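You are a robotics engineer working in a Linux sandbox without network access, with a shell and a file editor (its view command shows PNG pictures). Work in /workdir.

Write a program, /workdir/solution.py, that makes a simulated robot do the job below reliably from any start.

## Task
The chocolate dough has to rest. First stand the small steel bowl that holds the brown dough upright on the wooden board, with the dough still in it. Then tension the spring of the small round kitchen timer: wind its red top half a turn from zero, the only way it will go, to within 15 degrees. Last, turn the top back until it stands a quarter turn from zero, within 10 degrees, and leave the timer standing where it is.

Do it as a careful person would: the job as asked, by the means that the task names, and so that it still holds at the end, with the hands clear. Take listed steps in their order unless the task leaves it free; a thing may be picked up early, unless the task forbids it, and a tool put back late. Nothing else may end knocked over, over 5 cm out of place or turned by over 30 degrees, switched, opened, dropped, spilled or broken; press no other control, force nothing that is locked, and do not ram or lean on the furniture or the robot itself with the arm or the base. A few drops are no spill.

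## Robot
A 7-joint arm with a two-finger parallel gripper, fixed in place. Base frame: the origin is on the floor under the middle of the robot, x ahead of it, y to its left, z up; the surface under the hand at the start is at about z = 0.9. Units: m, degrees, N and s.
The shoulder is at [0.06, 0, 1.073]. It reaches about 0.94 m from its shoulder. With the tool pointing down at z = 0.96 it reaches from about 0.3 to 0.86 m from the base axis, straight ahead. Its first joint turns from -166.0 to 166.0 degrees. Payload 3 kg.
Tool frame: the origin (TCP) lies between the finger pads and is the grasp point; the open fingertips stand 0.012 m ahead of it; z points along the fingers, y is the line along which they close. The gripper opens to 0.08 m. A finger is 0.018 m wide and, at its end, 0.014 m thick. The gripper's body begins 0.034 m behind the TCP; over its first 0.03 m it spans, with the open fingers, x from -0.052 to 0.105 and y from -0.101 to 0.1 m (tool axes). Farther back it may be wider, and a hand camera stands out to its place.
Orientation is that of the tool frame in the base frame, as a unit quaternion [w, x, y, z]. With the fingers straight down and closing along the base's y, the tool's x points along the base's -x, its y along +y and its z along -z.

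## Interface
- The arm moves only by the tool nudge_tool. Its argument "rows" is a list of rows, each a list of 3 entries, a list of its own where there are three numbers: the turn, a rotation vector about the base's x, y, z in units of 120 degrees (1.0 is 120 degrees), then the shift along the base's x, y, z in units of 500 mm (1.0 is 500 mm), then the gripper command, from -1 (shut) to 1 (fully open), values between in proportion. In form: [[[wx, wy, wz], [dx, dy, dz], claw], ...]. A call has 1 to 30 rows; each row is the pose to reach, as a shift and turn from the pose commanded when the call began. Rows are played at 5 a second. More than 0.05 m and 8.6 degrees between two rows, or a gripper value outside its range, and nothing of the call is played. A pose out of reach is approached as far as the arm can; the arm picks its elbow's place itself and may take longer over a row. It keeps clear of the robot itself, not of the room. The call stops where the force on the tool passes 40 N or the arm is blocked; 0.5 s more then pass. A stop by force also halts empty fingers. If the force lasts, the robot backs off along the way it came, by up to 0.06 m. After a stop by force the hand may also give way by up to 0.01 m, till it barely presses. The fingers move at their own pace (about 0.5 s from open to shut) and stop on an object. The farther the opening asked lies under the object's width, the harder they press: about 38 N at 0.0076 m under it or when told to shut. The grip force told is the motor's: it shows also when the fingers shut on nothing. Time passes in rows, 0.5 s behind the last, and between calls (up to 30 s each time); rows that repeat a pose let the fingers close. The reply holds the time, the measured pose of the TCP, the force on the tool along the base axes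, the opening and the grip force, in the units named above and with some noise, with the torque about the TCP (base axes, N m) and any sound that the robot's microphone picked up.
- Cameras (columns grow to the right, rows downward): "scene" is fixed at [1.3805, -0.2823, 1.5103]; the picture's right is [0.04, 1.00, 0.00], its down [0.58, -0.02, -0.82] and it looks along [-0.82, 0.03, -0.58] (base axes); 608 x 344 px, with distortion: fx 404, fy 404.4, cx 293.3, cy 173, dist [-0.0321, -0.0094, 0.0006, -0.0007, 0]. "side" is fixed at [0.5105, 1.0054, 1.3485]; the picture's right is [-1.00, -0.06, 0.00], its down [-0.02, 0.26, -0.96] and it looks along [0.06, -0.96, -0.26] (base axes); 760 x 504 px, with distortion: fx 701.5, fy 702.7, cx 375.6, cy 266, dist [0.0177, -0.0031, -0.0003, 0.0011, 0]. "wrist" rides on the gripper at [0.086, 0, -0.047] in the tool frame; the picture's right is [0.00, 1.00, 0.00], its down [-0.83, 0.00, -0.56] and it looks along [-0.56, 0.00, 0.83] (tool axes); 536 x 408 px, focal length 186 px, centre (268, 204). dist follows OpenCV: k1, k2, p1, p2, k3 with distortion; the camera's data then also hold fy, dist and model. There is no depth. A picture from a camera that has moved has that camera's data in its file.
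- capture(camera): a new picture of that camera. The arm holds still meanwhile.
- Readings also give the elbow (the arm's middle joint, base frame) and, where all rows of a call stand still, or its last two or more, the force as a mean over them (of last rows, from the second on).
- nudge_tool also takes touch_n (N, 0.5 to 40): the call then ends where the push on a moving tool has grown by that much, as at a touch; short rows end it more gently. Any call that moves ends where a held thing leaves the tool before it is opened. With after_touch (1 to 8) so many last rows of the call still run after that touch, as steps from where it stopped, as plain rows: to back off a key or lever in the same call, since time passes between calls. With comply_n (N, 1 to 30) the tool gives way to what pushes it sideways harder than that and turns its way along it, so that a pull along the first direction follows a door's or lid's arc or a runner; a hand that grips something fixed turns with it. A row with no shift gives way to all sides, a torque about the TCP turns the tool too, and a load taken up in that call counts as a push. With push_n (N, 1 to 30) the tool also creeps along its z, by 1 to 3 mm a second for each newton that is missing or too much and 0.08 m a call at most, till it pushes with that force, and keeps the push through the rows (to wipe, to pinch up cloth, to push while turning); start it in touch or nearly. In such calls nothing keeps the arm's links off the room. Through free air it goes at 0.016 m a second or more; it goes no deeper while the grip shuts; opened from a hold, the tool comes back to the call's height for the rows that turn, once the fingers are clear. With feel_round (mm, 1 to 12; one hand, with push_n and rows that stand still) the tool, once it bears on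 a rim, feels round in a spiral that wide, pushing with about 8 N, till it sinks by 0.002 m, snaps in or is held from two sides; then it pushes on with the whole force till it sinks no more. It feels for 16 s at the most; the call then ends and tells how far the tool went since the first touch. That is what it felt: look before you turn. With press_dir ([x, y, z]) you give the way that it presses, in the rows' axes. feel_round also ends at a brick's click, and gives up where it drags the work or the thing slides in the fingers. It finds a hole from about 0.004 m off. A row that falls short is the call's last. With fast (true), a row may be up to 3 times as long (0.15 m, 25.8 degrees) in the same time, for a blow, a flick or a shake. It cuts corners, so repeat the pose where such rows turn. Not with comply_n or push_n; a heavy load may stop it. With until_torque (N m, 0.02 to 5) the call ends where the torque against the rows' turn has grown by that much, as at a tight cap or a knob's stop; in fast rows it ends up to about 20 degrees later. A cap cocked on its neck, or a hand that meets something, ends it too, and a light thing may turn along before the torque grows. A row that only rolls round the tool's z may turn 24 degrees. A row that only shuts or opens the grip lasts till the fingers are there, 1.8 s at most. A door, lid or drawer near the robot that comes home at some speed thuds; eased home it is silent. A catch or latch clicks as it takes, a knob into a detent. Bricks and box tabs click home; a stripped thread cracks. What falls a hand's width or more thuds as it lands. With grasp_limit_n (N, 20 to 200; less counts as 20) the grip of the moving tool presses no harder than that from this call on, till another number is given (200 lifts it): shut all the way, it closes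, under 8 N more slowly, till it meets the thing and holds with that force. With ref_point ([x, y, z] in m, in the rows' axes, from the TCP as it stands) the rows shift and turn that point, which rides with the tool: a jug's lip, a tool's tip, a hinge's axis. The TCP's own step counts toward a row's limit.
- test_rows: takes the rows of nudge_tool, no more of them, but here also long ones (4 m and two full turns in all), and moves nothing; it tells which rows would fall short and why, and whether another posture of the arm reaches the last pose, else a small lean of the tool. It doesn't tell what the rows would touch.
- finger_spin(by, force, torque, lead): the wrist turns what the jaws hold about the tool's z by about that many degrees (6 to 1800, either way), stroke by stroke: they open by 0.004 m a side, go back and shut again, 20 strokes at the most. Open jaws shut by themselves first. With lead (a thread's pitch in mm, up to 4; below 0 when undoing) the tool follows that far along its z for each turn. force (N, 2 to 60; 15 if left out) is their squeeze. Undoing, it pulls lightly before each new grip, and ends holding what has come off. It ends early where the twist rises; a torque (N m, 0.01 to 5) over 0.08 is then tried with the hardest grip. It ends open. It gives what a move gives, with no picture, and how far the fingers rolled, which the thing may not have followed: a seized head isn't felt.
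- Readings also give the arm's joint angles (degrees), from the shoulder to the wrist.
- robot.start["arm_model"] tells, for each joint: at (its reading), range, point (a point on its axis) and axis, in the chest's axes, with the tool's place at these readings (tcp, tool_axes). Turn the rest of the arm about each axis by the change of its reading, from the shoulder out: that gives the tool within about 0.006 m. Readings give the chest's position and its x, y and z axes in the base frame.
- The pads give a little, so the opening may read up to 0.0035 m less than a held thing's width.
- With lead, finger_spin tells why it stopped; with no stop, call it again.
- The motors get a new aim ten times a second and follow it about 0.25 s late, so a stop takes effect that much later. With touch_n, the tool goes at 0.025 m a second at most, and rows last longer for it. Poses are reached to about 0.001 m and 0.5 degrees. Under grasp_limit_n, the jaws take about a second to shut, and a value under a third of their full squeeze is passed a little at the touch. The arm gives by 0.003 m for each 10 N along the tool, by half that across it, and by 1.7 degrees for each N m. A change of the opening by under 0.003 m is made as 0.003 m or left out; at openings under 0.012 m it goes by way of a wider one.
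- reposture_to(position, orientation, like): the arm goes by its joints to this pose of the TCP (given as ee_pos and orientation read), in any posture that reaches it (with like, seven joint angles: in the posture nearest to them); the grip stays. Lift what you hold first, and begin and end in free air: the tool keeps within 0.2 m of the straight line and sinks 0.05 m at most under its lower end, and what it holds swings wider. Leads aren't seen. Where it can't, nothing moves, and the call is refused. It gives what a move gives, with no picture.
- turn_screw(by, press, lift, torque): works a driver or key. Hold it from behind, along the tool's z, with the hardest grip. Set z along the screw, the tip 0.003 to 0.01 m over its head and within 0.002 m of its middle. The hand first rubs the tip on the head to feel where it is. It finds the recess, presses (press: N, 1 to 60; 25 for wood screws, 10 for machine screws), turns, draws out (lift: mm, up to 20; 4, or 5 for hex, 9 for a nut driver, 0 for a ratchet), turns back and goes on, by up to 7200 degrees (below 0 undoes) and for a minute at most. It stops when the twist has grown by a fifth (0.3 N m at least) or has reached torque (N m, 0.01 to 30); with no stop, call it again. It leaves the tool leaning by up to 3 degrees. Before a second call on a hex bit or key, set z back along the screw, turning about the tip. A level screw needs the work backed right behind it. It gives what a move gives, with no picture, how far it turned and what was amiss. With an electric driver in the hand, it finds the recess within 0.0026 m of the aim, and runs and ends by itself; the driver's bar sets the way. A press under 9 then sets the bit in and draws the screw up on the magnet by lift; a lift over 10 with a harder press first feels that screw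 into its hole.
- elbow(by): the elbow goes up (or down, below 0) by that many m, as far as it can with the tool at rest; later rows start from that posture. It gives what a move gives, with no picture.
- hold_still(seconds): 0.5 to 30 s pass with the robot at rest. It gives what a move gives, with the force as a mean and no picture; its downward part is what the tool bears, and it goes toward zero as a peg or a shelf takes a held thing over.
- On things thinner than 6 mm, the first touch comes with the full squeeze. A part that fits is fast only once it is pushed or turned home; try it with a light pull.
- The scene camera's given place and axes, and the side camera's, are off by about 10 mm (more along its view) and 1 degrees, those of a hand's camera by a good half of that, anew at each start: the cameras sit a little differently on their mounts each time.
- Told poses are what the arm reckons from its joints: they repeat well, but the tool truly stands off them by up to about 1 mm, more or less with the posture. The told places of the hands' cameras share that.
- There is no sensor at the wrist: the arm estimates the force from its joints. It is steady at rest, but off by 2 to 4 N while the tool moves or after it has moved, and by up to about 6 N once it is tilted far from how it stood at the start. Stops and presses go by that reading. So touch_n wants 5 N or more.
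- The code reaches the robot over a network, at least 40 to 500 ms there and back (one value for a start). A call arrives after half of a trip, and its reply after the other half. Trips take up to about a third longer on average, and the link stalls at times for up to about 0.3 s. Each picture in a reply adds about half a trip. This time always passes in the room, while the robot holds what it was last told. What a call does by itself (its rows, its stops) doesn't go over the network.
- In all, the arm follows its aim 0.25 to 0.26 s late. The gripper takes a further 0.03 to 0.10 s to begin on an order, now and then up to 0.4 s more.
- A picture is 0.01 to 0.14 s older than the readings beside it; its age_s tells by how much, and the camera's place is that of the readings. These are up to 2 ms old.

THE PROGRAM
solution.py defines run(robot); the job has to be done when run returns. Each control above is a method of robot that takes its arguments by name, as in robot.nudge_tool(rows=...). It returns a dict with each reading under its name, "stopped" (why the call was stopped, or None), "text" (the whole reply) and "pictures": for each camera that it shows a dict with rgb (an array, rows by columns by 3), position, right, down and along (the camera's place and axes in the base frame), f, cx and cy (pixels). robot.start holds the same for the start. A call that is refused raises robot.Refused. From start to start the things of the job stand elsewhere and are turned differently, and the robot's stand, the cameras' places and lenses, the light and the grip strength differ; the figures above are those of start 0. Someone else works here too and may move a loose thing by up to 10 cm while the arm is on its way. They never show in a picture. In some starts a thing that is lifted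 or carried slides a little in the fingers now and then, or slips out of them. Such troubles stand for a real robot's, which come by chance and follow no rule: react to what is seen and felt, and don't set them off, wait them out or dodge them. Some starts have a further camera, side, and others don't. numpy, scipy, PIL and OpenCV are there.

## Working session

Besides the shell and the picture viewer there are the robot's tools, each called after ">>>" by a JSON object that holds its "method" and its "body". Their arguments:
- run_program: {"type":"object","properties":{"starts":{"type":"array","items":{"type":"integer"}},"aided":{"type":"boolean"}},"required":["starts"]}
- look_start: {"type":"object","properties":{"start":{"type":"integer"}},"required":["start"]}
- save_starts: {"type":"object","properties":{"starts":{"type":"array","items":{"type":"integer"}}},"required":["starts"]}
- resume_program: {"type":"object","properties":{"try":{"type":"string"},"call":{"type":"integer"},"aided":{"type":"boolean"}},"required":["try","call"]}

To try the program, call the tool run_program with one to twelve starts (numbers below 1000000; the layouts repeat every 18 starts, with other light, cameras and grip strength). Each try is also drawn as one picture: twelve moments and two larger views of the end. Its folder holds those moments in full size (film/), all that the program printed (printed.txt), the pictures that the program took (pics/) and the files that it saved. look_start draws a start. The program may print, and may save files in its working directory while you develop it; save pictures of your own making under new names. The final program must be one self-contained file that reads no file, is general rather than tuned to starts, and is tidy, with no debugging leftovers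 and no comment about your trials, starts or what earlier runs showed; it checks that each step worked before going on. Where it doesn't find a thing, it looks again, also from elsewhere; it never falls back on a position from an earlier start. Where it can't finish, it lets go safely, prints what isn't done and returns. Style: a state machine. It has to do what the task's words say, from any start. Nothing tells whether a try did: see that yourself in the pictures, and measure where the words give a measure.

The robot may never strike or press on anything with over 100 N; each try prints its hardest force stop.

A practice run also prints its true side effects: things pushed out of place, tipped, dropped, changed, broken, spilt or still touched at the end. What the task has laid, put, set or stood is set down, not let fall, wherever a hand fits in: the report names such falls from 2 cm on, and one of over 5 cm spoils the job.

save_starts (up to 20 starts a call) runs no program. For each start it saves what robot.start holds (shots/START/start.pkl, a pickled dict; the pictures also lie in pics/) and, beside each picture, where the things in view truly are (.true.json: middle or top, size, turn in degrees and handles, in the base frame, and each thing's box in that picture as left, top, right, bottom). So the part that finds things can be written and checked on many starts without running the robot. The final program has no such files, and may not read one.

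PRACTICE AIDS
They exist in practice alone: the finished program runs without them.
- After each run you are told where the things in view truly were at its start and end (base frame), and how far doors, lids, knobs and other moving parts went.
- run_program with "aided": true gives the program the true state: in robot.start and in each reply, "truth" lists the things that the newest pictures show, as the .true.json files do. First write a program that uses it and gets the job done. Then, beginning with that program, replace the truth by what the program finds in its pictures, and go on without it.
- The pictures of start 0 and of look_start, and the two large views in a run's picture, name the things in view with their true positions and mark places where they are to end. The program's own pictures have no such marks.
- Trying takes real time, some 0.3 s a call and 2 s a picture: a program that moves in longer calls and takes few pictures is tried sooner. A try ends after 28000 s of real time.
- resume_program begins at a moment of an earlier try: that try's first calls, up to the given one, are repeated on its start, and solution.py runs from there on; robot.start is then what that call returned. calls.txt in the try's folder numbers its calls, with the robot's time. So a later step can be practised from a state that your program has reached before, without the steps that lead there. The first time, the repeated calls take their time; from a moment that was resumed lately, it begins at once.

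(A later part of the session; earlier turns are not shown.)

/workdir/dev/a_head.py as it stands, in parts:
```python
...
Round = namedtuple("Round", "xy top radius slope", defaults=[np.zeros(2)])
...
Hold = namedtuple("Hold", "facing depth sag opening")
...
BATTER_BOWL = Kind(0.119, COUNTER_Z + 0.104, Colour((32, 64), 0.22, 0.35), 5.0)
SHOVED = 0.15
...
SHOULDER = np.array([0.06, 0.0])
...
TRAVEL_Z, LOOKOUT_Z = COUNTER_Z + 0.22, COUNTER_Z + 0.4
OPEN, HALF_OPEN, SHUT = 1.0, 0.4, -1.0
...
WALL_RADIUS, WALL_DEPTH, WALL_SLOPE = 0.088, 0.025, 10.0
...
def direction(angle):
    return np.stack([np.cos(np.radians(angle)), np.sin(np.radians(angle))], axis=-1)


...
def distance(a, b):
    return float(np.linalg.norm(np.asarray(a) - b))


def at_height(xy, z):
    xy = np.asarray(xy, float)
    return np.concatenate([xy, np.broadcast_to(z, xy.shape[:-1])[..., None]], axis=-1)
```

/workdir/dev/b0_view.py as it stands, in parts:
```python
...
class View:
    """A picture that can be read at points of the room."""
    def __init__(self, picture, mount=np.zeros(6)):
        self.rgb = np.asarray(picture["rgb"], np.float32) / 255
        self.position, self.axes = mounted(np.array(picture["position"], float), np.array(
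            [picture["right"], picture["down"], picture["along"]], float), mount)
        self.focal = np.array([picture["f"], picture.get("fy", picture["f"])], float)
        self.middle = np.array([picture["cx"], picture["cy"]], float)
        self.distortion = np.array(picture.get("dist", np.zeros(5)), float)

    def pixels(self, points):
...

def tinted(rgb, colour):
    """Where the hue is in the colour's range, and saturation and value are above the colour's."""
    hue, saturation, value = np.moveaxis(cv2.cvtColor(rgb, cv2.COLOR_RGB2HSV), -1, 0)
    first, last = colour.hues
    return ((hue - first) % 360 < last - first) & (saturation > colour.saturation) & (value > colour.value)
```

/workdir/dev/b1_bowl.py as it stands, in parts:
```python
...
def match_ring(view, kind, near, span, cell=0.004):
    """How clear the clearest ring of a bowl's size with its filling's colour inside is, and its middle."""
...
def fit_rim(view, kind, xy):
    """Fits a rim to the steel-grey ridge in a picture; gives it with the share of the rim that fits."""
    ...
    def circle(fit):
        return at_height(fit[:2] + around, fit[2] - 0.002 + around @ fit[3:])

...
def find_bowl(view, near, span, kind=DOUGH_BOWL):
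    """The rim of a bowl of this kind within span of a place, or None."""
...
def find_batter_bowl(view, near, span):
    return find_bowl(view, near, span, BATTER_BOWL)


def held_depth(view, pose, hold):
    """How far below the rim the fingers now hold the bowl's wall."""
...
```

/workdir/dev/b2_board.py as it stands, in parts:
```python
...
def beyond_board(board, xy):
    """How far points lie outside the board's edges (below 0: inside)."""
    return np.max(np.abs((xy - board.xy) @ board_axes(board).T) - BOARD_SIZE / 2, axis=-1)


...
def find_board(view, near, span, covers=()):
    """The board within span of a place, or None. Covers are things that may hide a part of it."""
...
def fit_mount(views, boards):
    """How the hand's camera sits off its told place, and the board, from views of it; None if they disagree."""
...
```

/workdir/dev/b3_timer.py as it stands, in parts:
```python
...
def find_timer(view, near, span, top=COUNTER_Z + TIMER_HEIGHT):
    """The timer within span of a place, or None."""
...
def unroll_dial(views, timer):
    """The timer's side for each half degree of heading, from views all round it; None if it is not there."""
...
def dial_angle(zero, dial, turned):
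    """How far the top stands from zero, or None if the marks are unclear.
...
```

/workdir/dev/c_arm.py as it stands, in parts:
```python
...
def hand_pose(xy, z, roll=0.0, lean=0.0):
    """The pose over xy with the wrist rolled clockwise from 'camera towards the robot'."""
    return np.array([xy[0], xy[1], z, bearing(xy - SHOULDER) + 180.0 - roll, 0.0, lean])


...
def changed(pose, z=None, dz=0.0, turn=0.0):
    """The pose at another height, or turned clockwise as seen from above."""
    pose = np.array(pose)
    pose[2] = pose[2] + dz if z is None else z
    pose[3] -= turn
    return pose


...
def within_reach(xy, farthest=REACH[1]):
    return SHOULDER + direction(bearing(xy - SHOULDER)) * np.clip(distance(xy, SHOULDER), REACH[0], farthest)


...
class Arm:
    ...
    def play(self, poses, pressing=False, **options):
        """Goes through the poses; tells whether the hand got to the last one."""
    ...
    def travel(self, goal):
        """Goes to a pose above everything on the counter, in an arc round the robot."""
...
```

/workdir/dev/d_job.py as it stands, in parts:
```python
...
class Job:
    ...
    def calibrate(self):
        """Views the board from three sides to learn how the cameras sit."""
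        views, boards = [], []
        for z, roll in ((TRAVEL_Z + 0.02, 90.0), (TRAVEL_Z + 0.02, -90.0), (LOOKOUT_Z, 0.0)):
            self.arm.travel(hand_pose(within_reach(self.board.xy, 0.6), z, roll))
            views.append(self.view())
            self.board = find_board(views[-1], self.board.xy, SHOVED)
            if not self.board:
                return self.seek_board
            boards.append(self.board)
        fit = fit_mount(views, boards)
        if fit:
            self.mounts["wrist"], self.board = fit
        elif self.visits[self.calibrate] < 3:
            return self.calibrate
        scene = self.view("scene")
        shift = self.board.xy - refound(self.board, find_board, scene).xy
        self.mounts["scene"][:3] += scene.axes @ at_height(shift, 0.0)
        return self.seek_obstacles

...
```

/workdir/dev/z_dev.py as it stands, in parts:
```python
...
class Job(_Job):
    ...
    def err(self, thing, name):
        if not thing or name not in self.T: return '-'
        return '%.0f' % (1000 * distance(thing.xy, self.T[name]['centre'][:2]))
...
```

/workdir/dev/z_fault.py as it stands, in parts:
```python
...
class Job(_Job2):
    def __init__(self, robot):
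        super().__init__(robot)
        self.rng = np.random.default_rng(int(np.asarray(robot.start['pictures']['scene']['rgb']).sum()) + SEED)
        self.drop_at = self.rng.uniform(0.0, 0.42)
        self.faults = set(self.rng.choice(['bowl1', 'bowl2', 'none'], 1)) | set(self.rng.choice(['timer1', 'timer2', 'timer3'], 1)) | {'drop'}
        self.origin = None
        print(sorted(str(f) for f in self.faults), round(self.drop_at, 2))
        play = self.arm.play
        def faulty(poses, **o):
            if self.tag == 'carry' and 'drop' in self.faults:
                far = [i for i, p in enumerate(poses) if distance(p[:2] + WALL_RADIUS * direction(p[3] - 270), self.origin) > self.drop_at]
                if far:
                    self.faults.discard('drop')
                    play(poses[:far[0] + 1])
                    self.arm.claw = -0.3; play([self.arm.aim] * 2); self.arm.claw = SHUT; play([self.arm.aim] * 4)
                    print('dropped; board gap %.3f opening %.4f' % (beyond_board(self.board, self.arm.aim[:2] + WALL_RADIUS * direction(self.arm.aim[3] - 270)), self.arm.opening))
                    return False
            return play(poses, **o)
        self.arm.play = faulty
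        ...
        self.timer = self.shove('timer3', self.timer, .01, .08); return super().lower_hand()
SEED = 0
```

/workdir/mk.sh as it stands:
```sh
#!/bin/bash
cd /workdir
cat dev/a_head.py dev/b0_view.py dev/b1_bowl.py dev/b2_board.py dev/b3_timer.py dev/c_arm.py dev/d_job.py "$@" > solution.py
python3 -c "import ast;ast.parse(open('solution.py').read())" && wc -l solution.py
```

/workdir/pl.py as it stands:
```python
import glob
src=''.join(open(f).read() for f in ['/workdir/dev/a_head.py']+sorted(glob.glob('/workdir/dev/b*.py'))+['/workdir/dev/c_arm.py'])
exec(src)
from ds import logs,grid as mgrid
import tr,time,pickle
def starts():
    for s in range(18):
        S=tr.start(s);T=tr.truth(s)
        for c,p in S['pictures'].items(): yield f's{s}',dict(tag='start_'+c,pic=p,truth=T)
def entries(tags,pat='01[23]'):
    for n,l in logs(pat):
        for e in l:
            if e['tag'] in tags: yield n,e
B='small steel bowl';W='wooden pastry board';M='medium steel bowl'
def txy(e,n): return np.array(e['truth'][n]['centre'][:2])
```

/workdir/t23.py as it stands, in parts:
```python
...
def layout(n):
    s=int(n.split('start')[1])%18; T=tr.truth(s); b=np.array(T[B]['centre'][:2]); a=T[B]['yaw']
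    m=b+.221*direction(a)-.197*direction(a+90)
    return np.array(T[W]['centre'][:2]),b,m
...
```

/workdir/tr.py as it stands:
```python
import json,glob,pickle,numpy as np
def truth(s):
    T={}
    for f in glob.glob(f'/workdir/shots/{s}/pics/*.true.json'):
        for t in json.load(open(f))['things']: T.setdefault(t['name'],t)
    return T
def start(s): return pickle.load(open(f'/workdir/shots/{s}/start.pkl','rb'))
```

View /tmp/a.png

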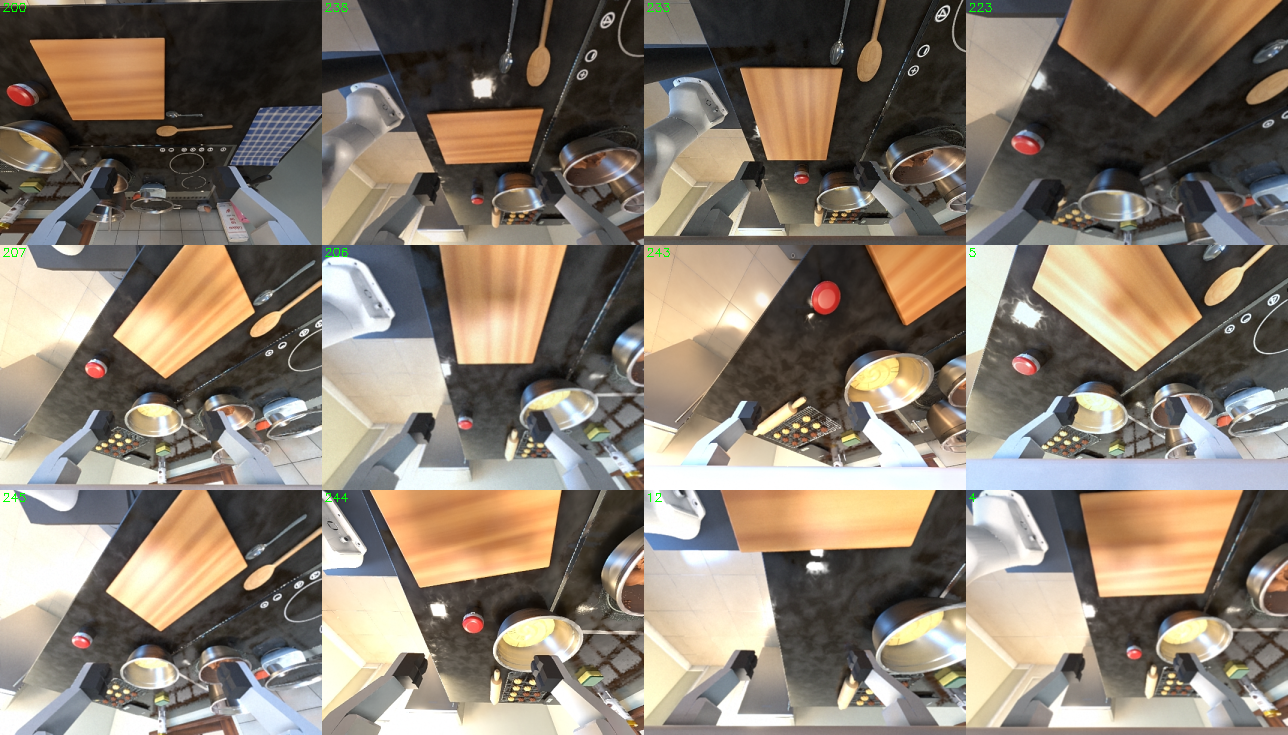

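```bash
cd /workdir && python3 - <<'E'
p='dev/b0_view.py'; s=open(p).read()
a=s.index("def tinted")
s=s[:a]+'''def tinted(rgb, colour):
    """Where the hue is in the colour's range, and saturation and value are above the colour's."""
    hue, saturation, value = np.moveaxis(cv2.cvtColor(rgb, cv2.COLOR_RGB2HSV), -1, 0)
    first, last = colour.hues
    washed_out = np.interp(value, (0.8, 0.95), (1.0, 0.4))
    return ((hue - first) % 360 < last - first) & (saturation > colour.saturation * washed_out) & (value > colour.value)
'''
open(p,'w').write(s)
p='dev/d_job.py'; s=open(p).read()
a=s.index("        views, boards = [], []"); b=s.index("        if fit:")
s=s[:a]+'''        sightings = []
        for z, roll in ((TRAVEL_Z + 0.02, 90.0), (TRAVEL_Z + 0.02, -90.0), (LOOKOUT_Z, 0.0)):
            self.arm.travel(hand_pose(within_reach(self.board.xy, 0.6), z, roll))
            view = self.view()
            board = find_board(view, self.board.xy, SHOVED)
            if board:
                self.board = board
                sightings.append((view, board))
        if not sightings:
            return self.seek_board
        fit = fit_mount(*zip(*sightings))
'''+s[b:]
open(p,'w').write(s)
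E
cat > aug.py <<'E'
from t23 import *
import sys
from multiprocessing import Pool
def augment(pic,g,cast,blur,rng):
    a=np.asarray(pic['rgb'],np.float32)*g*cast
    if blur: a=cv2.GaussianBlur(a,(0,0),blur)+rng.normal(0,3,a.shape)
    p=dict(pic); p['rgb']=np.clip(a,0,255).astype(np.uint8); return p
def job(arg):
    f,mode=arg
    n=f.split('/')[-2]; l=pickle.load(open(f,'rb'))
    rng=np.random.default_rng(hash(n)%1000 if 0 else int(n.split('start')[1]))
    w,b,m=layout(n); T=tr.truth(int(n.split('start')[1])%18); t=txy({'truth':T},'dial')
    cal=[e for e in l if e['tag']=='calibrate']
    lvl=np.median(np.asarray(cal[-1]['pic']['rgb']))/255
    lvl=np.mean([np.asarray(e['pic']['rgb']).mean() for e in cal])/255
    g={'bright':.66/lvl,'dark':.24/lvl,'plain':1}[mode]
    cast=1+(rng.uniform(-.07,.07,3) if mode!='plain' else 0); blur=.8 if mode!='plain' and rng.random()<.5 else 0
    V=lambda e:View(augment(e['pic'],g,cast,blur,rng),e['mount'])
    R=defaultdict(list); err=lambda r,x: r and round(1000*distance(r.xy,x))
    sights=[]
    for e in cal[-3:]:
        v=V(e); r=find_board(v,w,.15); R['cal'].append(err(r,w))
        if r: sights.append((v,r))
    fit=sights and fit_mount(*zip(*sights)); R['fit'].append(fit and round(1000*distance(fit[0][:3],l[-1]['mount'][:3])) if fit else None)
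    nv=0; dials=[]
    for e in l:
        tag=e['tag']
        if tag not in('view_bowl','approach','view_timer','lower_hand','stroke','read_dial','seek_obstacles','carry'): continue
        v=V(e)
        if tag=='view_bowl':
            nv+=1; ref=b if nv==1 else find_bowl(View(e['pic'],e['mount']),e['pose'][:2],.3).xy
            r=find_bowl(v,ref,.2); R['bowl%d'%min(nv,2)].append(err(r,ref))
            if nv==2 and r: R['board2'].append(err(find_board(v,r.xy,.3,[r,Round(m,1.004,.119)]),w)); R['slope'].append(round(100*np.hypot(*r.slope)))
        if tag=='approach': R['pre'].append(err(find_bowl(v,b,.15),b))
        if tag=='carry': R['depth'].append(round(1000*abs(held_depth(v,e['pose'],Hold(*e['hold']))-held_depth(View(e['pic'],e['mount']),e['pose'],Hold(*e['hold'])))))
        if tag=='view_timer': R['vT'].append(err(find_timer(v,t,.15),t)); R['batter'].append(err(find_batter_bowl(v,m,.15),m))
        if tag in('lower_hand','stroke'): R[tag].append(err(find_timer(v,t,.012),t))
        if tag=='read_dial': dials.append((v,View(e['pic'],e['mount'])))
    if len(dials)>=15:
        ds=[[unroll_dial([x[j] for x in dials[5*k:5*k+5]],Round(t,.962,.031)) for k in range(3)] for j in range(2)]
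        for k,a in ((1,180),(2,90)):
            r=ds[0][0] and ds[0][k] and dial_angle(ds[0][0],ds[0][k],a); R['dial'].append(r and abs(r-dial_angle(ds[1][0],ds[1][k],a)))
    return n,dict(R)
if __name__=='__main__':
  files=sorted(glob.glob('/workdir/runs/02[02]_start*/log.pkl')+glob.glob('/workdir/runs/021_start10[135678]/log.pkl'))
  for mode in sys.argv[1:]:
    with Pool(2) as p: res=p.map(job,[(f,mode) for f in files])
    print('==',mode)
    for k in ['cal','fit','bowl1','pre','depth','bowl2','slope','board2','vT','batter','lower_hand','stroke','dial']:
        v=[(n,x) for n,R in res for x in R.get(k,[])]; ok=[x for n,x in v if x is not None]
        print(k,'n',len(v),'miss',len(v)-len(ok),'med',np.median(ok),'max',sorted(ok)[-3:],sorted({n[9:] for n,x in v if x is None}))
E
time python3 aug.py plain bright dark
```

```text
== plain
cal n 63 miss 0 med 6.0 max [14, 15, 16] []
fit n 21 miss 0 med 0.0 max [1, 1, 15] []
bowl1 n 21 miss 0 med 3.0 max [7, 7, 14] []
pre n 21 miss 0 med 2.0 max [5, 5, 7] []
depth n 113 miss 0 med 0.0 max [0, 0, 0] []
bowl2 n 42 miss 0 med 0.0 max [0, 0, 0] []
slope n 21 miss 0 med 2.0 max [2, 2, 3] []
board2 n 21 miss 0 med 1.0 max [2, 2, 2] []
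vT n 21 miss 0 med 2.0 max [3, 3, 3] []
batter n 21 miss 0 med 6.0 max [9, 10, 17] []
lower_hand n 42 miss 0 med 2.0 max [4, 4, 5] []
stroke n 78 miss 0 med 2.0 max [4, 5, 5] []
dial n 42 miss 0 med 0.0 max [np.float64(0.0), np.float64(0.0), np.float64(0.0)] []
== bright
cal n 63 miss 0 med 6.0 max [13, 15, 16] []
fit n 21 miss 3 med 6.5 max [10, 10, 12] ['102', '104', '108']
bowl1 n 21 miss 0 med 3.0 max [6, 7, 14] []
pre n 21 miss 0 med 2.0 max [5, 5, 7] []
depth n 113 miss 0 med 0.0 max [3, 3, 16] []
bowl2 n 42 miss 0 med 0.0 max [1, 1, 1] []
slope n 21 miss 0 med 2.0 max [3, 4, 4] []
board2 n 21 miss 1 med 2.0 max [3, 4, 4] ['10']
vT n 21 miss 0 med 2.0 max [3, 3, 3] []
batter n 21 miss 1 med 6.0 max [9, 9, 17] ['117']
lower_hand n 42 miss 0 med 2.0 max [4, 4, 5] []
stroke n 78 miss 0 med 2.0 max [4, 5, 5] []
dial n 42 miss 18 med 0.0 max [np.float64(0.5), np.float64(0.5), np.float64(0.5)] ['102', '103', '104', '105', '106', '108', '109', '112', '113', '116', '118']
== dark
cal n 63 miss 17 med 6.0 max [14, 15, 15] ['102', '103', '105', '107', '109', '111', '113', '114', '116', '3']
fit n 21 miss 3 med 1.0 max [3, 6, 8] ['103', '109', '113']
bowl1 n 21 miss 0 med 3.0 max [6, 7, 14] []
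pre n 21 miss 0 med 2.0 max [5, 5, 6] []
depth n 113 miss 0 med 0.0 max [2, 3, 9] []
bowl2 n 42 miss 0 med 0.0 max [0, 0, 0] []
slope n 21 miss 0 med 2.0 max [3, 3, 3] []
board2 n 21 miss 9 med 1.0 max [2, 2, 2] ['103', '105', '109', '111', '112', '113', '116', '117', '3']
vT n 21 miss 0 med 2.0 max [3, 3, 4] []
batter n 21 miss 5 med 6.0 max [8, 8, 17] ['101', '103', '106', '114', '117']
lower_hand n 42 miss 0 med 2.0 max [4, 4, 5] []
stroke n 78 miss 0 med 2.0 max [4, 5, 5] []
dial n 42 miss 0 med 0.5 max [np.float64(1.0), np.float64(1.5), np.float64(1.5)] []
real	2m55.695s
user	4m36.628s
sys	0m35.775s
```

```bash
cd /workdir && python3 - <<'E'
p='dev/b0_view.py'; s=open(p).read()
s=s.replace('''        self.rgb = np.asarray(picture["rgb"], np.float32) / 255
''','''        self.rgb = np.asarray(picture["rgb"], np.float32) / 255
        self.rgb *= np.clip(0.88 / (np.percentile(self.rgb.max(axis=-1), 97) + 0.01), 1.0, 1.7)
''')
open(p,'w').write(s)
E
python3 aug.py plain dark
```

```text
== plain
cal n 63 miss 0 med 6.0 max [14, 15, 16] []
fit n 21 miss 0 med 0.0 max [1, 1, 15] []
bowl1 n 21 miss 0 med 3.0 max [7, 7, 14] []
pre n 21 miss 0 med 2.0 max [5, 5, 7] []
depth n 113 miss 0 med 0.0 max [0, 0, 0] []
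bowl2 n 42 miss 0 med 0.0 max [0, 0, 0] []
slope n 21 miss 0 med 2.0 max [2, 2, 3] []
board2 n 21 miss 0 med 1.0 max [2, 2, 2] []
vT n 21 miss 0 med 2.0 max [3, 3, 3] []
batter n 21 miss 0 med 6.0 max [9, 10, 17] []
lower_hand n 42 miss 0 med 2.0 max [4, 4, 5] []
stroke n 78 miss 0 med 2.0 max [4, 5, 5] []
dial n 42 miss 0 med 0.0 max [np.float64(0.0), np.float64(0.0), np.float64(0.0)] []
== dark
cal n 63 miss 0 med 5.0 max [14, 15, 16] []
fit n 21 miss 0 med 1.0 max [1, 1, 2] []
bowl1 n 21 miss 0 med 3.0 max [7, 7, 14] []
pre n 21 miss 0 med 2.0 max [5, 5, 6] []
depth n 113 miss 0 med 0.0 max [3, 3, 3] []
bowl2 n 42 miss 0 med 0.0 max [0, 0, 0] []
slope n 21 miss 0 med 2.0 max [3, 3, 3] []
board2 n 21 miss 0 med 1.0 max [2, 2, 2] []
vT n 21 miss 0 med 2.0 max [3, 3, 4] []
batter n 21 miss 4 med 6.0 max [8, 10, 17] ['101', '106', '114', '117']
lower_hand n 42 miss 0 med 2.0 max [4, 4, 5] []
stroke n 78 miss 0 med 2.0 max [4, 5, 5] []
dial n 42 miss 0 med 0.5 max [np.float64(1.0), np.float64(1.0), np.float64(1.5)] []
```

```bash
cd /workdir && cat > t27.py <<'E'
from t23 import *
from multiprocessing import Pool
def job(s):
    st=tr.start(s);T=tr.truth(s%18); w,b,m=layout('start%d'%s); t=np.array(T['dial']['centre'][:2]); out={}
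    for c,p in st['pictures'].items():
        v=View(p); err=lambda r,x: r and round(1000*distance(r.xy,x))
        out[c]=[err(find_board(v,SHOULDER,.8),w),err(find_bowl(v,SHOULDER,1.),b),err(find_batter_bowl(v,SHOULDER,1.),m),err(find_timer(v,SHOULDER,.8),t)]
    return s,out
if __name__=='__main__':
    with Pool(2) as p: res=p.map(job,list(range(18))+list(range(200,260)))
    for c in ('scene','side','wrist'):
        for i,k in enumerate(('board','bowl','batter','timer')):
            v=[(s,o[c][i]) for s,o in res]; ok=[x for s,x in v if x is not None]
            print(c,k,'miss',len(v)-len(ok),'med',np.median(ok),'big',[(s,x) for s,x in v if x and x>60], [s for s,x in v if x is None] if c=='scene' else '')
    for i,k in enumerate(('board','bowl','batter','timer')): print(k,'nowhere',[s for s,o in res if all(o[c][i] is None for c in o)])
E
timeout 570 python3 t27.py
```

```text
scene board miss 1 med 19.0 big [] [247]
scene bowl miss 0 med 14.5 big [] []
scene batter miss 0 med 14.0 big [] []
scene timer miss 1 med 19.0 big [] [13]
side board miss 2 med 17.5 big [] 
side bowl miss 3 med 11.0 big [(5, 61), (208, 148), (238, 89)] 
side batter miss 4 med 13.0 big [(208, 128), (225, 117)] 
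side timer miss 5 med 12.0 big [(204, 65), (208, 92), (225, 95)] 
wrist board miss 25 med 7.0 big [] 
wrist bowl miss 31 med 10.0 big [(245, 86), (258, 77)] 
wrist batter miss 14 med 7.0 big [] 
wrist timer miss 9 med 7.0 big [] 
board nowhere []
bowl nowhere []
batter nowhere []
timer nowhere []
```

```bash
cd /workdir && python3 - <<'E'
p='dev/z_fault.py'; s=open(p).read()
s=s.replace("self.arm.claw = -0.3; play([self.arm.aim] * 2); self.arm.claw = SHUT; play([self.arm.aim] * 4)",
 "self.arm.claw = 0.4; play([self.arm.aim] * 4 + [changed(self.arm.aim, dz=.02), changed(self.arm.aim, dz=.035)]); self.arm.claw = SHUT; play([self.arm.aim] * 4)")
s=s.replace("distance(p[:2] + WALL_RADIUS * direction(p[3] - 270), self.origin) > self.drop_at","beyond_board(self.board, p[:2] + WALL_RADIUS * direction(p[3] - 270)) < self.drop_at")
s=s.replace("self.rng.uniform(0.0, 0.42)","self.rng.uniform(-0.02, 0.08)")
s=s.replace("SEED = 0","SEED = 1")
open(p,'w').write(s)
E
./mk.sh dev/z_dev.py dev/z_fault.py
```

```text
1024 solution.py
```

>>> {"method": "run_program", "body": {"starts": [5,207,246,200,247,13], "aided": true}}

```text
start 5: the program ran to its end; ended at 238 s after 133 calls; force stops 0; side effects: none; picture: runs/027_start5/film.png
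truly, at the start (base frame, m): small steel bowl middle [0.692, 0.536, 0.959], turned -45.0 degrees; wooden pastry board middle [0.376, 0.342, 0.908], turned -43.0 degrees; dial middle [0.534, 0.054, 0.948], turned to 0.0 degrees (shut 0.0, open 355.0); medium steel bowl middle [0.71, 0.24, 0.952], turned -45.0 degrees; teaspoon middle [0.251, 0.562, 0.907], turned -51.0 degrees; chocolate dough middle [0.686, 0.535, 0.94]; vanilla batter middle [0.713, 0.238, 0.916]; hob plus key middle [0.438, 0.643, 0.903], slid to -0.0 (shut 0.0, open 0.002); kitchen timer middle [0.534, 0.054, 0.917], turned 146.0 degrees; wooden spoon middle [0.262, 0.643, 0.908], turned -41.0 degrees; hob minus key middle [0.409, 0.671, 0.903], slid to -0.0 (shut 0.0, open 0.002)
truly, at the end (base frame, m): small steel bowl middle [0.37, 0.344, 0.961], turned -35.0 degrees; wooden pastry board middle [0.376, 0.342, 0.908], turned -43.0 degrees; dial middle [0.534, 0.055, 0.948], turned to 89.7 degrees (shut 0.0, open 355.0); chocolate dough middle [0.359, 0.338, 0.942]; teaspoon middle [0.251, 0.562, 0.907], turned -51.0 degrees
truly, parts that move: dial turns from 0 (shut) to 355 (open) degrees: 0 at the start, 0 to 182.8 on the way, 89.7 at the end; hob plus key slides from 0 (shut) to 2 (open) mm: -0 at the start, -0 to -0 on the way, -0 at the end; hob minus key slides from 0 (shut) to 2 (open) mm: -0 at the start, -0 to -0 on the way, -0 at the end; right ring key slides from 0 (shut) to 2 (open) mm: -0 at the start, -0 to -0 on the way, -0 at the end; middle ring key slides from 0 (shut) to 2 (open) mm: -0 at the start, -0 to -0 on the way, -0 at the end; front left ring key slides from 0 (shut) to 2 (open) mm: -0 at the start, -0 to -0 on the way, -0 at the end
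['bowl2', 'drop', 'timer1'] 0.05
bowl2 [0.015 0.015]
dropped; board gap 0.033 opening 0.0000
timer1 [-0.046  0.079]
sW(W5) cal(W1) sO(M25 T22) sB(B2 z8 s0.02) vB(B12 z2 s0.01) ap(B6 z2 s0.01) grasp lift(d25 s11 t0) c(d25 s11 t1) c(d24 s0 t1) let_go vB(B9 z-17 s0.24) ap(B10 z-19 s0.20) grasp lift(d25 s1 t10) c(d24 s3 t3) c(d24 s3 t2) c(d26 s3 t1) c(d25 s3 t1) set_down(z3) let_go vB(B1 z3 s0.03 W1) vT(T6 M26 None) vT(T4 M22 [0, -165, 90]) R(0/0.0) lh s(182) R(181/180.4) lh s(92) R(91/90.5) vB(B1 z3 s0.02 W1) t=237
Done: the bowl stands on the board and the timer at 90 degrees.

start 207: the program ran to its end; ended at 229 s after 148 calls; force stops 0; side effects: none; picture: runs/027_start207/film.png
truly, at the start (base frame, m): small steel bowl middle [0.657, 0.571, 0.959], turned -45.0 degrees; wooden pastry board middle [0.309, 0.355, 0.908], turned 45.0 degrees; dial middle [0.448, 0.082, 0.948], turned to 0.0 degrees (shut 0.0, open 355.0); kitchen timer middle [0.448, 0.082, 0.917], turned 12.0 degrees; teaspoon middle [0.211, 0.602, 0.907], turned -51.0 degrees; medium steel bowl middle [0.674, 0.275, 0.952], turned -45.0 degrees
truly, at the end (base frame, m): small steel bowl middle [0.307, 0.355, 0.961], turned -33.0 degrees; wooden pastry board middle [0.309, 0.355, 0.908], turned 45.0 degrees; dial middle [0.449, 0.081, 0.948], turned to 90.9 degrees (shut 0.0, open 355.0); chocolate dough middle [0.3, 0.353, 0.942]; teaspoon middle [0.211, 0.602, 0.907], turned -51.0 degrees
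truly, parts that move: dial turns from 0 (shut) to 355 (open) degrees: 0 at the start, 0 to 182.4 on the way, 90.9 at the end; hob plus key slides from 0 (shut) to 2 (open) mm: -0 at the start, -0 to -0 on the way, -0 at the end; hob minus key slides from 0 (shut) to 2 (open) mm: -0 at the start, -0 to -0 on the way, -0 at the end; right ring key slides from 0 (shut) to 2 (open) mm: -0 at the start, -0 to -0 on the way, -0 at the end; middle ring key slides from 0 (shut) to 2 (open) mm: -0 at the start, -0 to -0 on the way, -0 at the end; front left ring key slides from 0 (shut) to 2 (open) mm: -0 at the start, -0 to -0 on the way, -0 at the end
['drop', 'none', 'timer3'] -0.02
dropped; board gap -0.018 opening 0.0000
timer3 [-0.057  0.021]
sW(W37) cal(W1) sO(M6 T9) sB(B25 z-11 s0.03) vB(B4 z2 s0.01) ap(B2 z1 s0.01) grasp lift(d25 s1 t0) c(d25 s2 t1) c(d25 s2 t1) c(d25 s0 t1) let_go vB(B1 z1 s0.01) ap(B1 z0 s0.00) grasp lift(d25 s1 t0) c(d27 s2 t1) c(d27 s2 t0) set_down(z3) let_go vB(B1 z2 s0.01 W1) vT(T2 M8 [0, -165, 90]) R(0/0.0) lh vT(T2 M8 [0, -165, 90]) vT(T2 M7 [0, -165, 90]) R(0/0.0) lh s(182) R(180/180.4) lh s(92) R(91/91.6) vB(B0 z1 s0.02 W0) t=229
Done: the bowl stands on the board and the timer at 91 degrees.

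start 246: the program ran to its end; ended at 336 s after 175 calls; force stops 0; side effects: none; picture: runs/027_start246/film.png
truly, at the start (base frame, m): small steel bowl middle [0.111, 0.868, 0.959], turned 0.0 degrees; wooden pastry board middle [0.024, 0.414, 0.908], turned -178.0 degrees; dial middle [0.517, 0.581, 0.948], turned to 0.0 degrees (shut 0.0, open 355.0); medium steel bowl middle [0.332, 0.671, 0.952], turned 0.0 degrees; vanilla batter middle [0.336, 0.673, 0.916]; chocolate dough middle [0.107, 0.864, 0.94]; kitchen timer middle [0.517, 0.581, 0.917], turned -6.0 degrees; teaspoon middle [-0.22, 0.575, 0.907], turned -6.0 degrees
truly, at the end (base frame, m): small steel bowl middle [0.027, 0.417, 0.961], turned 74.0 degrees; wooden pastry board middle [0.024, 0.414, 0.908], turned -178.0 degrees; dial middle [0.517, 0.582, 0.948], turned to 89.8 degrees (shut 0.0, open 355.0); chocolate dough middle [0.033, 0.408, 0.942]
truly, parts that move: dial turns from 0 (shut) to 355 (open) degrees: 0 at the start, 0 to 180.5 on the way, 89.8 at the end; hob plus key slides from 0 (shut) to 2 (open) mm: -0 at the start, -0 to -0 on the way, -0 at the end; hob minus key slides from 0 (shut) to 2 (open) mm: -0 at the start, -0 to -0 on the way, -0 at the end; right ring key slides from 0 (shut) to 2 (open) mm: -0 at the start, -0 to -0 on the way, -0 at the end; middle ring key slides from 0 (shut) to 2 (open) mm: -0 at the start, -0 to -0 on the way, -0 at the end; front left ring key slides from 0 (shut) to 2 (open) mm: -0 at the start, -0 to -0 on the way, -0 at the end
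['bowl1', 'drop', 'timer2'] -0.0
bowl1 [ 0.071 -0.007]
dropped; board gap -0.004 opening 0.0000
timer2 [0.023 0.029]
sW(W23) cal(W1) sO(M27 T34) sB(B22 z14 s0.02) vB(B13 z0 s0.01) ap(B7 z1 s0.02) ap(B9 z2 s0.02) grasp lift(d25 s24 t0) c(d26 s26 t3) c(d28 s27 t3) c(d29 s27 t4) c(d29 s0 t4) let_go vB(B12 z-32 s0.35) ap(B13 z-34 s0.28) grasp lift(d25 s26 t14) c(d25 s26 t3) c(d23 s26 t4) c(d22 s26 t4) set_down(z2) let_go vB(B1 z2 s0.02 W1) vT(T3 M18 [0, -142, -67]) R(0/0.0) vT(T5 M18 [0, -142, -67]) vT(T4 M18 [0, -147, -65]) R(0/0.0) lh s(60) s(120) s(181) R(177/177.6) lh s(92) R(90/90.6) vB(B1 z2 s0.02 W1) t=335
Done: the bowl stands on the board and the timer at 89 degrees.

start 200: the program ran to its end; ended at 259 s after 174 calls; force stops 0; side effects: none; picture: runs/027_start200/film.png
truly, at the start (base frame, m): small steel bowl middle [0.868, -0.061, 0.959], turned -90.0 degrees; wooden pastry board middle [0.47, 0.032, 0.908], turned 0.0 degrees; dial middle [0.481, -0.212, 0.948], turned to 0.0 degrees (shut 0.0, open 355.0); teaspoon middle [0.575, 0.276, 0.907], turned -96.0 degrees; wooden spoon middle [0.64, 0.32, 0.908], turned -86.0 degrees; hob plus key middle [0.764, 0.195, 0.903], slid to -0.0 (shut 0.0, open 0.002); hob minus key middle [0.764, 0.235, 0.903], slid to -0.0 (shut 0.0, open 0.002)
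truly, at the end (base frame, m): small steel bowl middle [0.472, 0.033, 0.961], turned -135.0 degrees; wooden pastry board middle [0.47, 0.032, 0.908], turned 0.0 degrees; dial middle [0.48, -0.212, 0.948], turned to 91.3 degrees (shut 0.0, open 355.0); chocolate dough middle [0.475, 0.035, 0.942]; kitchen timer middle [0.48, -0.212, 0.917], turned 109.0 degrees; teaspoon middle [0.575, 0.276, 0.907], turned -96.0 degrees
truly, parts that move: dial turns from 0 (shut) to 355 (open) degrees: 0 at the start, 0 to 182.2 on the way, 91.3 at the end; hob plus key slides from 0 (shut) to 2 (open) mm: -0 at the start, -0 to -0 on the way, -0 at the end; hob minus key slides from 0 (shut) to 2 (open) mm: -0 at the start, -0 to -0 on the way, -0 at the end; right ring key slides from 0 (shut) to 2 (open) mm: -0 at the start, -0 to -0 on the way, -0 at the end; middle ring key slides from 0 (shut) to 2 (open) mm: -0 at the start, -0 to -0 on the way, -0 at the end; front left ring key slides from 0 (shut) to 2 (open) mm: -0 at the start, -0 to -0 on the way, -0 at the end; back left ring key slides from 0 (shut) to 2 (open) mm: -0 at the start, -0 to -0 on the way, -0 at the end
['bowl1', 'drop', 'timer2'] 0.06
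bowl1 [-0.073 -0.005]
dropped; board gap 0.058 opening 0.0000
timer2 [ 0.009 -0.022]
sW(W8) cal(W0) sO(M13 T8) sB(B12 z-12 s0.02) vB(B3 z3 s0.01) ap(B6 z-0 s0.02) ap(B3 z2 s0.02) grasp lift(d25 s0 t0) c(d26 s0 t1) c(d29 s0 t1) c(d29 s0 t1) let_go vB(B6 z-16 s0.17) ap(B9 z-18 s0.17) grasp lift(d25 s0 t8) c(d29 s0 t1) c(d29 s0 t1) c(d26 s0 t1) set_down(z1) let_go vB(B1 z3 s0.01 W2) vT(T4 M2 [0, -40, 25]) R(0/0.0) vT(T3 M3 [0, -42, 25]) R(0/0.0) lh s(60) s(120) s(181) R(179/179.8) lh s(135) s(93) R(93/92.0) vB(B1 z3 s0.01 W3) t=259
Done: the bowl stands on the board and the timer at 92 degrees.

start 247: the program ran to its end; ended at 288 s after 162 calls; force stops 0; side effects: none; picture: runs/027_start247/film.png
truly, at the start (base frame, m): small steel bowl middle [0.918, -0.161, 0.959], turned -90.0 degrees; wooden pastry board middle [0.459, -0.075, 0.908], turned -177.0 degrees; dial middle [0.4, -0.592, 0.948], turned to 0.0 degrees (shut 0.0, open 355.0); kitchen timer middle [0.4, -0.592, 0.917], turned -161.0 degrees
truly, at the end (base frame, m): small steel bowl middle [0.455, -0.077, 0.961], turned -175.0 degrees; wooden pastry board middle [0.459, -0.075, 0.908], turned -177.0 degrees; dial middle [0.4, -0.593, 0.948], turned to 90.8 degrees (shut 0.0, open 355.0); chocolate dough middle [0.464, -0.078, 0.942]
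truly, parts that move: dial turns from 0 (shut) to 355 (open) degrees: 0 at the start, 0 to 182 on the way, 90.8 at the end; hob plus key slides from 0 (shut) to 2 (open) mm: -0 at the start, -0 to -0 on the way, -0 at the end; hob minus key slides from 0 (shut) to 2 (open) mm: -0 at the start, -0 to -0 on the way, -0 at the end; right ring key slides from 0 (shut) to 2 (open) mm: -0 at the start, -0 to -0 on the way, -0 at the end; middle ring key slides from 0 (shut) to 2 (open) mm: -0 at the start, -0 to -0 on the way, -0 at the end; front left ring key slides from 0 (shut) to 2 (open) mm: -0 at the start, -0 to -0 on the way, -0 at the end; back left ring key slides from 0 (shut) to 2 (open) mm: -0 at the start, -0 to -0 on the way, -0 at the end; top right drawer unit drawer slides from 0 (shut) to 475 (open) mm: 0 at the start, 0 to 0 on the way, 0 at the end
['bowl1', 'drop', 'timer3'] 0.03
bowl1 [ 0.09  -0.022]
dropped; board gap 0.023 opening 0.0000
timer3 [ 0.016 -0.043]
sW(W53) cal(W0) sO(M6 T8) sB(B7 z18 s0.02) vB(B4 z5 s0.01) ap(B89 z5 s0.01) vB(B4 z4 s0.01) ap(B2 z3 s0.01) grasp lift(d25 s0 t0) c(d25 s0 t1) c(d23 s0 t1) c(d23 s0 t1) c(d22 s0 t1) let_go vB(B12 z-33 s0.40) ap(B13 z-36 s0.31) grasp lift(d25 s0 t15) c(d23 s0 t1) c(d23 s0 t1) c(d23 s0 t1) set_down(z2) let_go vB(B1 z5 s0.02 W0) vT(T1 M6 None) vT(T0 M6 [0, -165, 90]) R(0/0.0) lh vT(T1 M6 [0, -165, 90]) vT(T0 M6 [0, -165, 90]) R(0/0.0) lh s(182) R(180/179.7) lh s(92) R(92/91.5) vB(B1 z4 s0.02 W1) t=288
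Done: the bowl stands on the board and the timer at 91 degrees.

start 13: the program ran to its end; ended at 261 s after 163 calls; force stops 0; side effects: none; picture: runs/027_start13/film.png
truly, at the start (base frame, m): small steel bowl middle [0.918, -0.161, 0.959], turned -90.0 degrees; wooden pastry board middle [0.459, -0.075, 0.908], turned -177.0 degrees; dial middle [0.4, -0.592, 0.948], turned to 0.0 degrees (shut 0.0, open 355.0); kitchen timer middle [0.4, -0.592, 0.917], turned -161.0 degrees
truly, at the end (base frame, m): small steel bowl middle [0.458, -0.08, 0.961], turned -60.0 degrees; wooden pastry board middle [0.459, -0.075, 0.908], turned -177.0 degrees; dial middle [0.4, -0.59, 0.948], turned to 91.3 degrees (shut 0.0, open 355.0); chocolate dough middle [0.449, -0.078, 0.942]
truly, parts that move: dial turns from 0 (shut) to 355 (open) degrees: 0 at the start, 0 to 181.8 on the way, 91.3 at the end; hob plus key slides from 0 (shut) to 2 (open) mm: -0 at the start, -0 to -0 on the way, -0 at the end; hob minus key slides from 0 (shut) to 2 (open) mm: -0 at the start, -0 to -0 on the way, -0 at the end; right ring key slides from 0 (shut) to 2 (open) mm: -0 at the start, -0 to -0 on the way, -0 at the end; middle ring key slides from 0 (shut) to 2 (open) mm: -0 at the start, -0 to -0 on the way, -0 at the end; front left ring key slides from 0 (shut) to 2 (open) mm: -0 at the start, -0 to -0 on the way, -0 at the end; back left ring key slides from 0 (shut) to 2 (open) mm: -0 at the start, -0 to -0 on the way, -0 at the end; top right drawer unit drawer slides from 0 (shut) to 475 (open) mm: 0 at the start, 0 to 0 on the way, 0 at the end
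['bowl2', 'drop', 'timer3'] 0.03
bowl2 [0.037 0.01 ]
dropped; board gap 0.011 opening 0.0000
timer3 [-0.023  0.023]
sW(W15) cal(W1) sO(M12 T5) sB(B12 z4 s0.01) vB(B6 z2 s0.01) ap(B2 z1 s0.02) grasp lift(d25 s8 t0) c(d27 s8 t1) c(d27 s9 t1) c(d28 s9 t0) c(d28 s0 t1) let_go vB(B12 z-34 s0.38) ap(B14 z-37 s0.31) grasp lift(d25 s14 t15) c(d27 s15 t2) c(d25 s15 t2) c(d24 s15 t2) set_down(z2) let_go vB(B2 z2 s0.01 W2) vT(T1 M12 [0, -165, 90]) R(0/0.0) lh vT(T2 M12 [0, -165, 90]) vT(T1 M11 [0, -165, 90]) R(0/0.0) lh s(182) R(180/179.6) lh s(92) R(92/92.0) vB(B2 z2 s0.01 W2) t=261
Done: the bowl stands on the board and the timer at 91 degrees.
```

```bash
cd /workdir && cat > t28.py <<'E'
from t23 import *
ims=[];labs=[]
for f in ['027_start5','027_start246','023_start10','022_start109']:
    l=pickle.load(open(f'runs/{f}/log.pkl','rb')); w,b,m=layout(f)
    print(f,(l[-1]['mount'][:3]*1000).round(1),np.degrees(l[-1]['mount'][3:]).round(1))
    for e in [[e for e in l if e['tag']==t][k] for t,k in (('seek_obstacles',0),('view_bowl',0),('view_timer',-1))]:
        v=View(e['pic'],e['mount']); sc,xy=match_ring(v,BATTER_BOWL,m,.15); r,sh=fit_rim(v,BATTER_BOWL,xy)
        print('  ',e['tag'],round(float(sc),2),round(sh,2),((xy-m)*1000).round(),((r.xy-m)*1000).round(),round(r.top,4))
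        im=cv2.resize(np.array(e['pic']['rgb']),None,fx=2,fy=2,interpolation=cv2.INTER_CUBIC)
        for c,col in ((m,(255,0,255)),(r.xy,(0,255,0))):
            for p in v.pixels(at_height(c+direction(np.arange(0,360,8.))*(.119-.004),1.002)): cv2.circle(im,tuple(int(round(2*c+.5)) for c in p),1,col,-1)
        p=(2*v.pixels(np.r_[m,1.])).astype(int); x=np.clip(p[0]-200,0,1072-400); y=np.clip(p[1]-150,0,816-300)
        ims.append(im[y:y+300,x:x+400]); labs.append(f+e['tag'])
mgrid(ims,'/tmp/a.png',3,labs,1)
E
python3 t28.py
```

```text
027_start5 [ 8.5 12.  -3.9] [-0.2  1.9 -3.3]
   seek_obstacles 0.77 0.96 [ -8. -24.] [ -4. -25.] 0.9994
   view_bowl 0.84 0.66 [-12.  -4.] [-11. -12.] 1.0008
   view_timer 0.67 0.84 [ 16. -16.] [ 20. -12.] 1.0011
027_start246 [-9.5  6.2 -6.8] [-0.5 -1.4  3.4]
   seek_obstacles 0.71 0.94 [-16.  20.] [-16.  22.] 1.001
   view_bowl 0.83 0.89 [ 0. 20.] [ 2. 17.] 1.0032
   view_timer 0.27 0.25 [  0. -24.] [ -3. -16.] 1.004
023_start10 [3.2 7.4 7. ] [-0.3  1.3 -2.8]
   seek_obstacles 0.77 0.99 [  8. -16.] [ 10. -15.] 1.0039
   view_bowl 0.85 0.78 [-4. -8.] [  1. -12.] 1.0029
   view_timer 0.68 0.9 [8. 0.] [11.  0.] 1.0039
022_start109 [ -6.2   6.6 -14.1] [ 0.  -2.1  2.3]
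   seek_obstacles 0.73 0.98 [-12.  16.] [-8. 18.] 1.0013
   view_bowl 0.83 0.72 [ 0. 16.] [ 6. 14.] 1.0012
   view_timer 0.63 0.73 [-12.   4.] [-6.  3.] 1.0039
```

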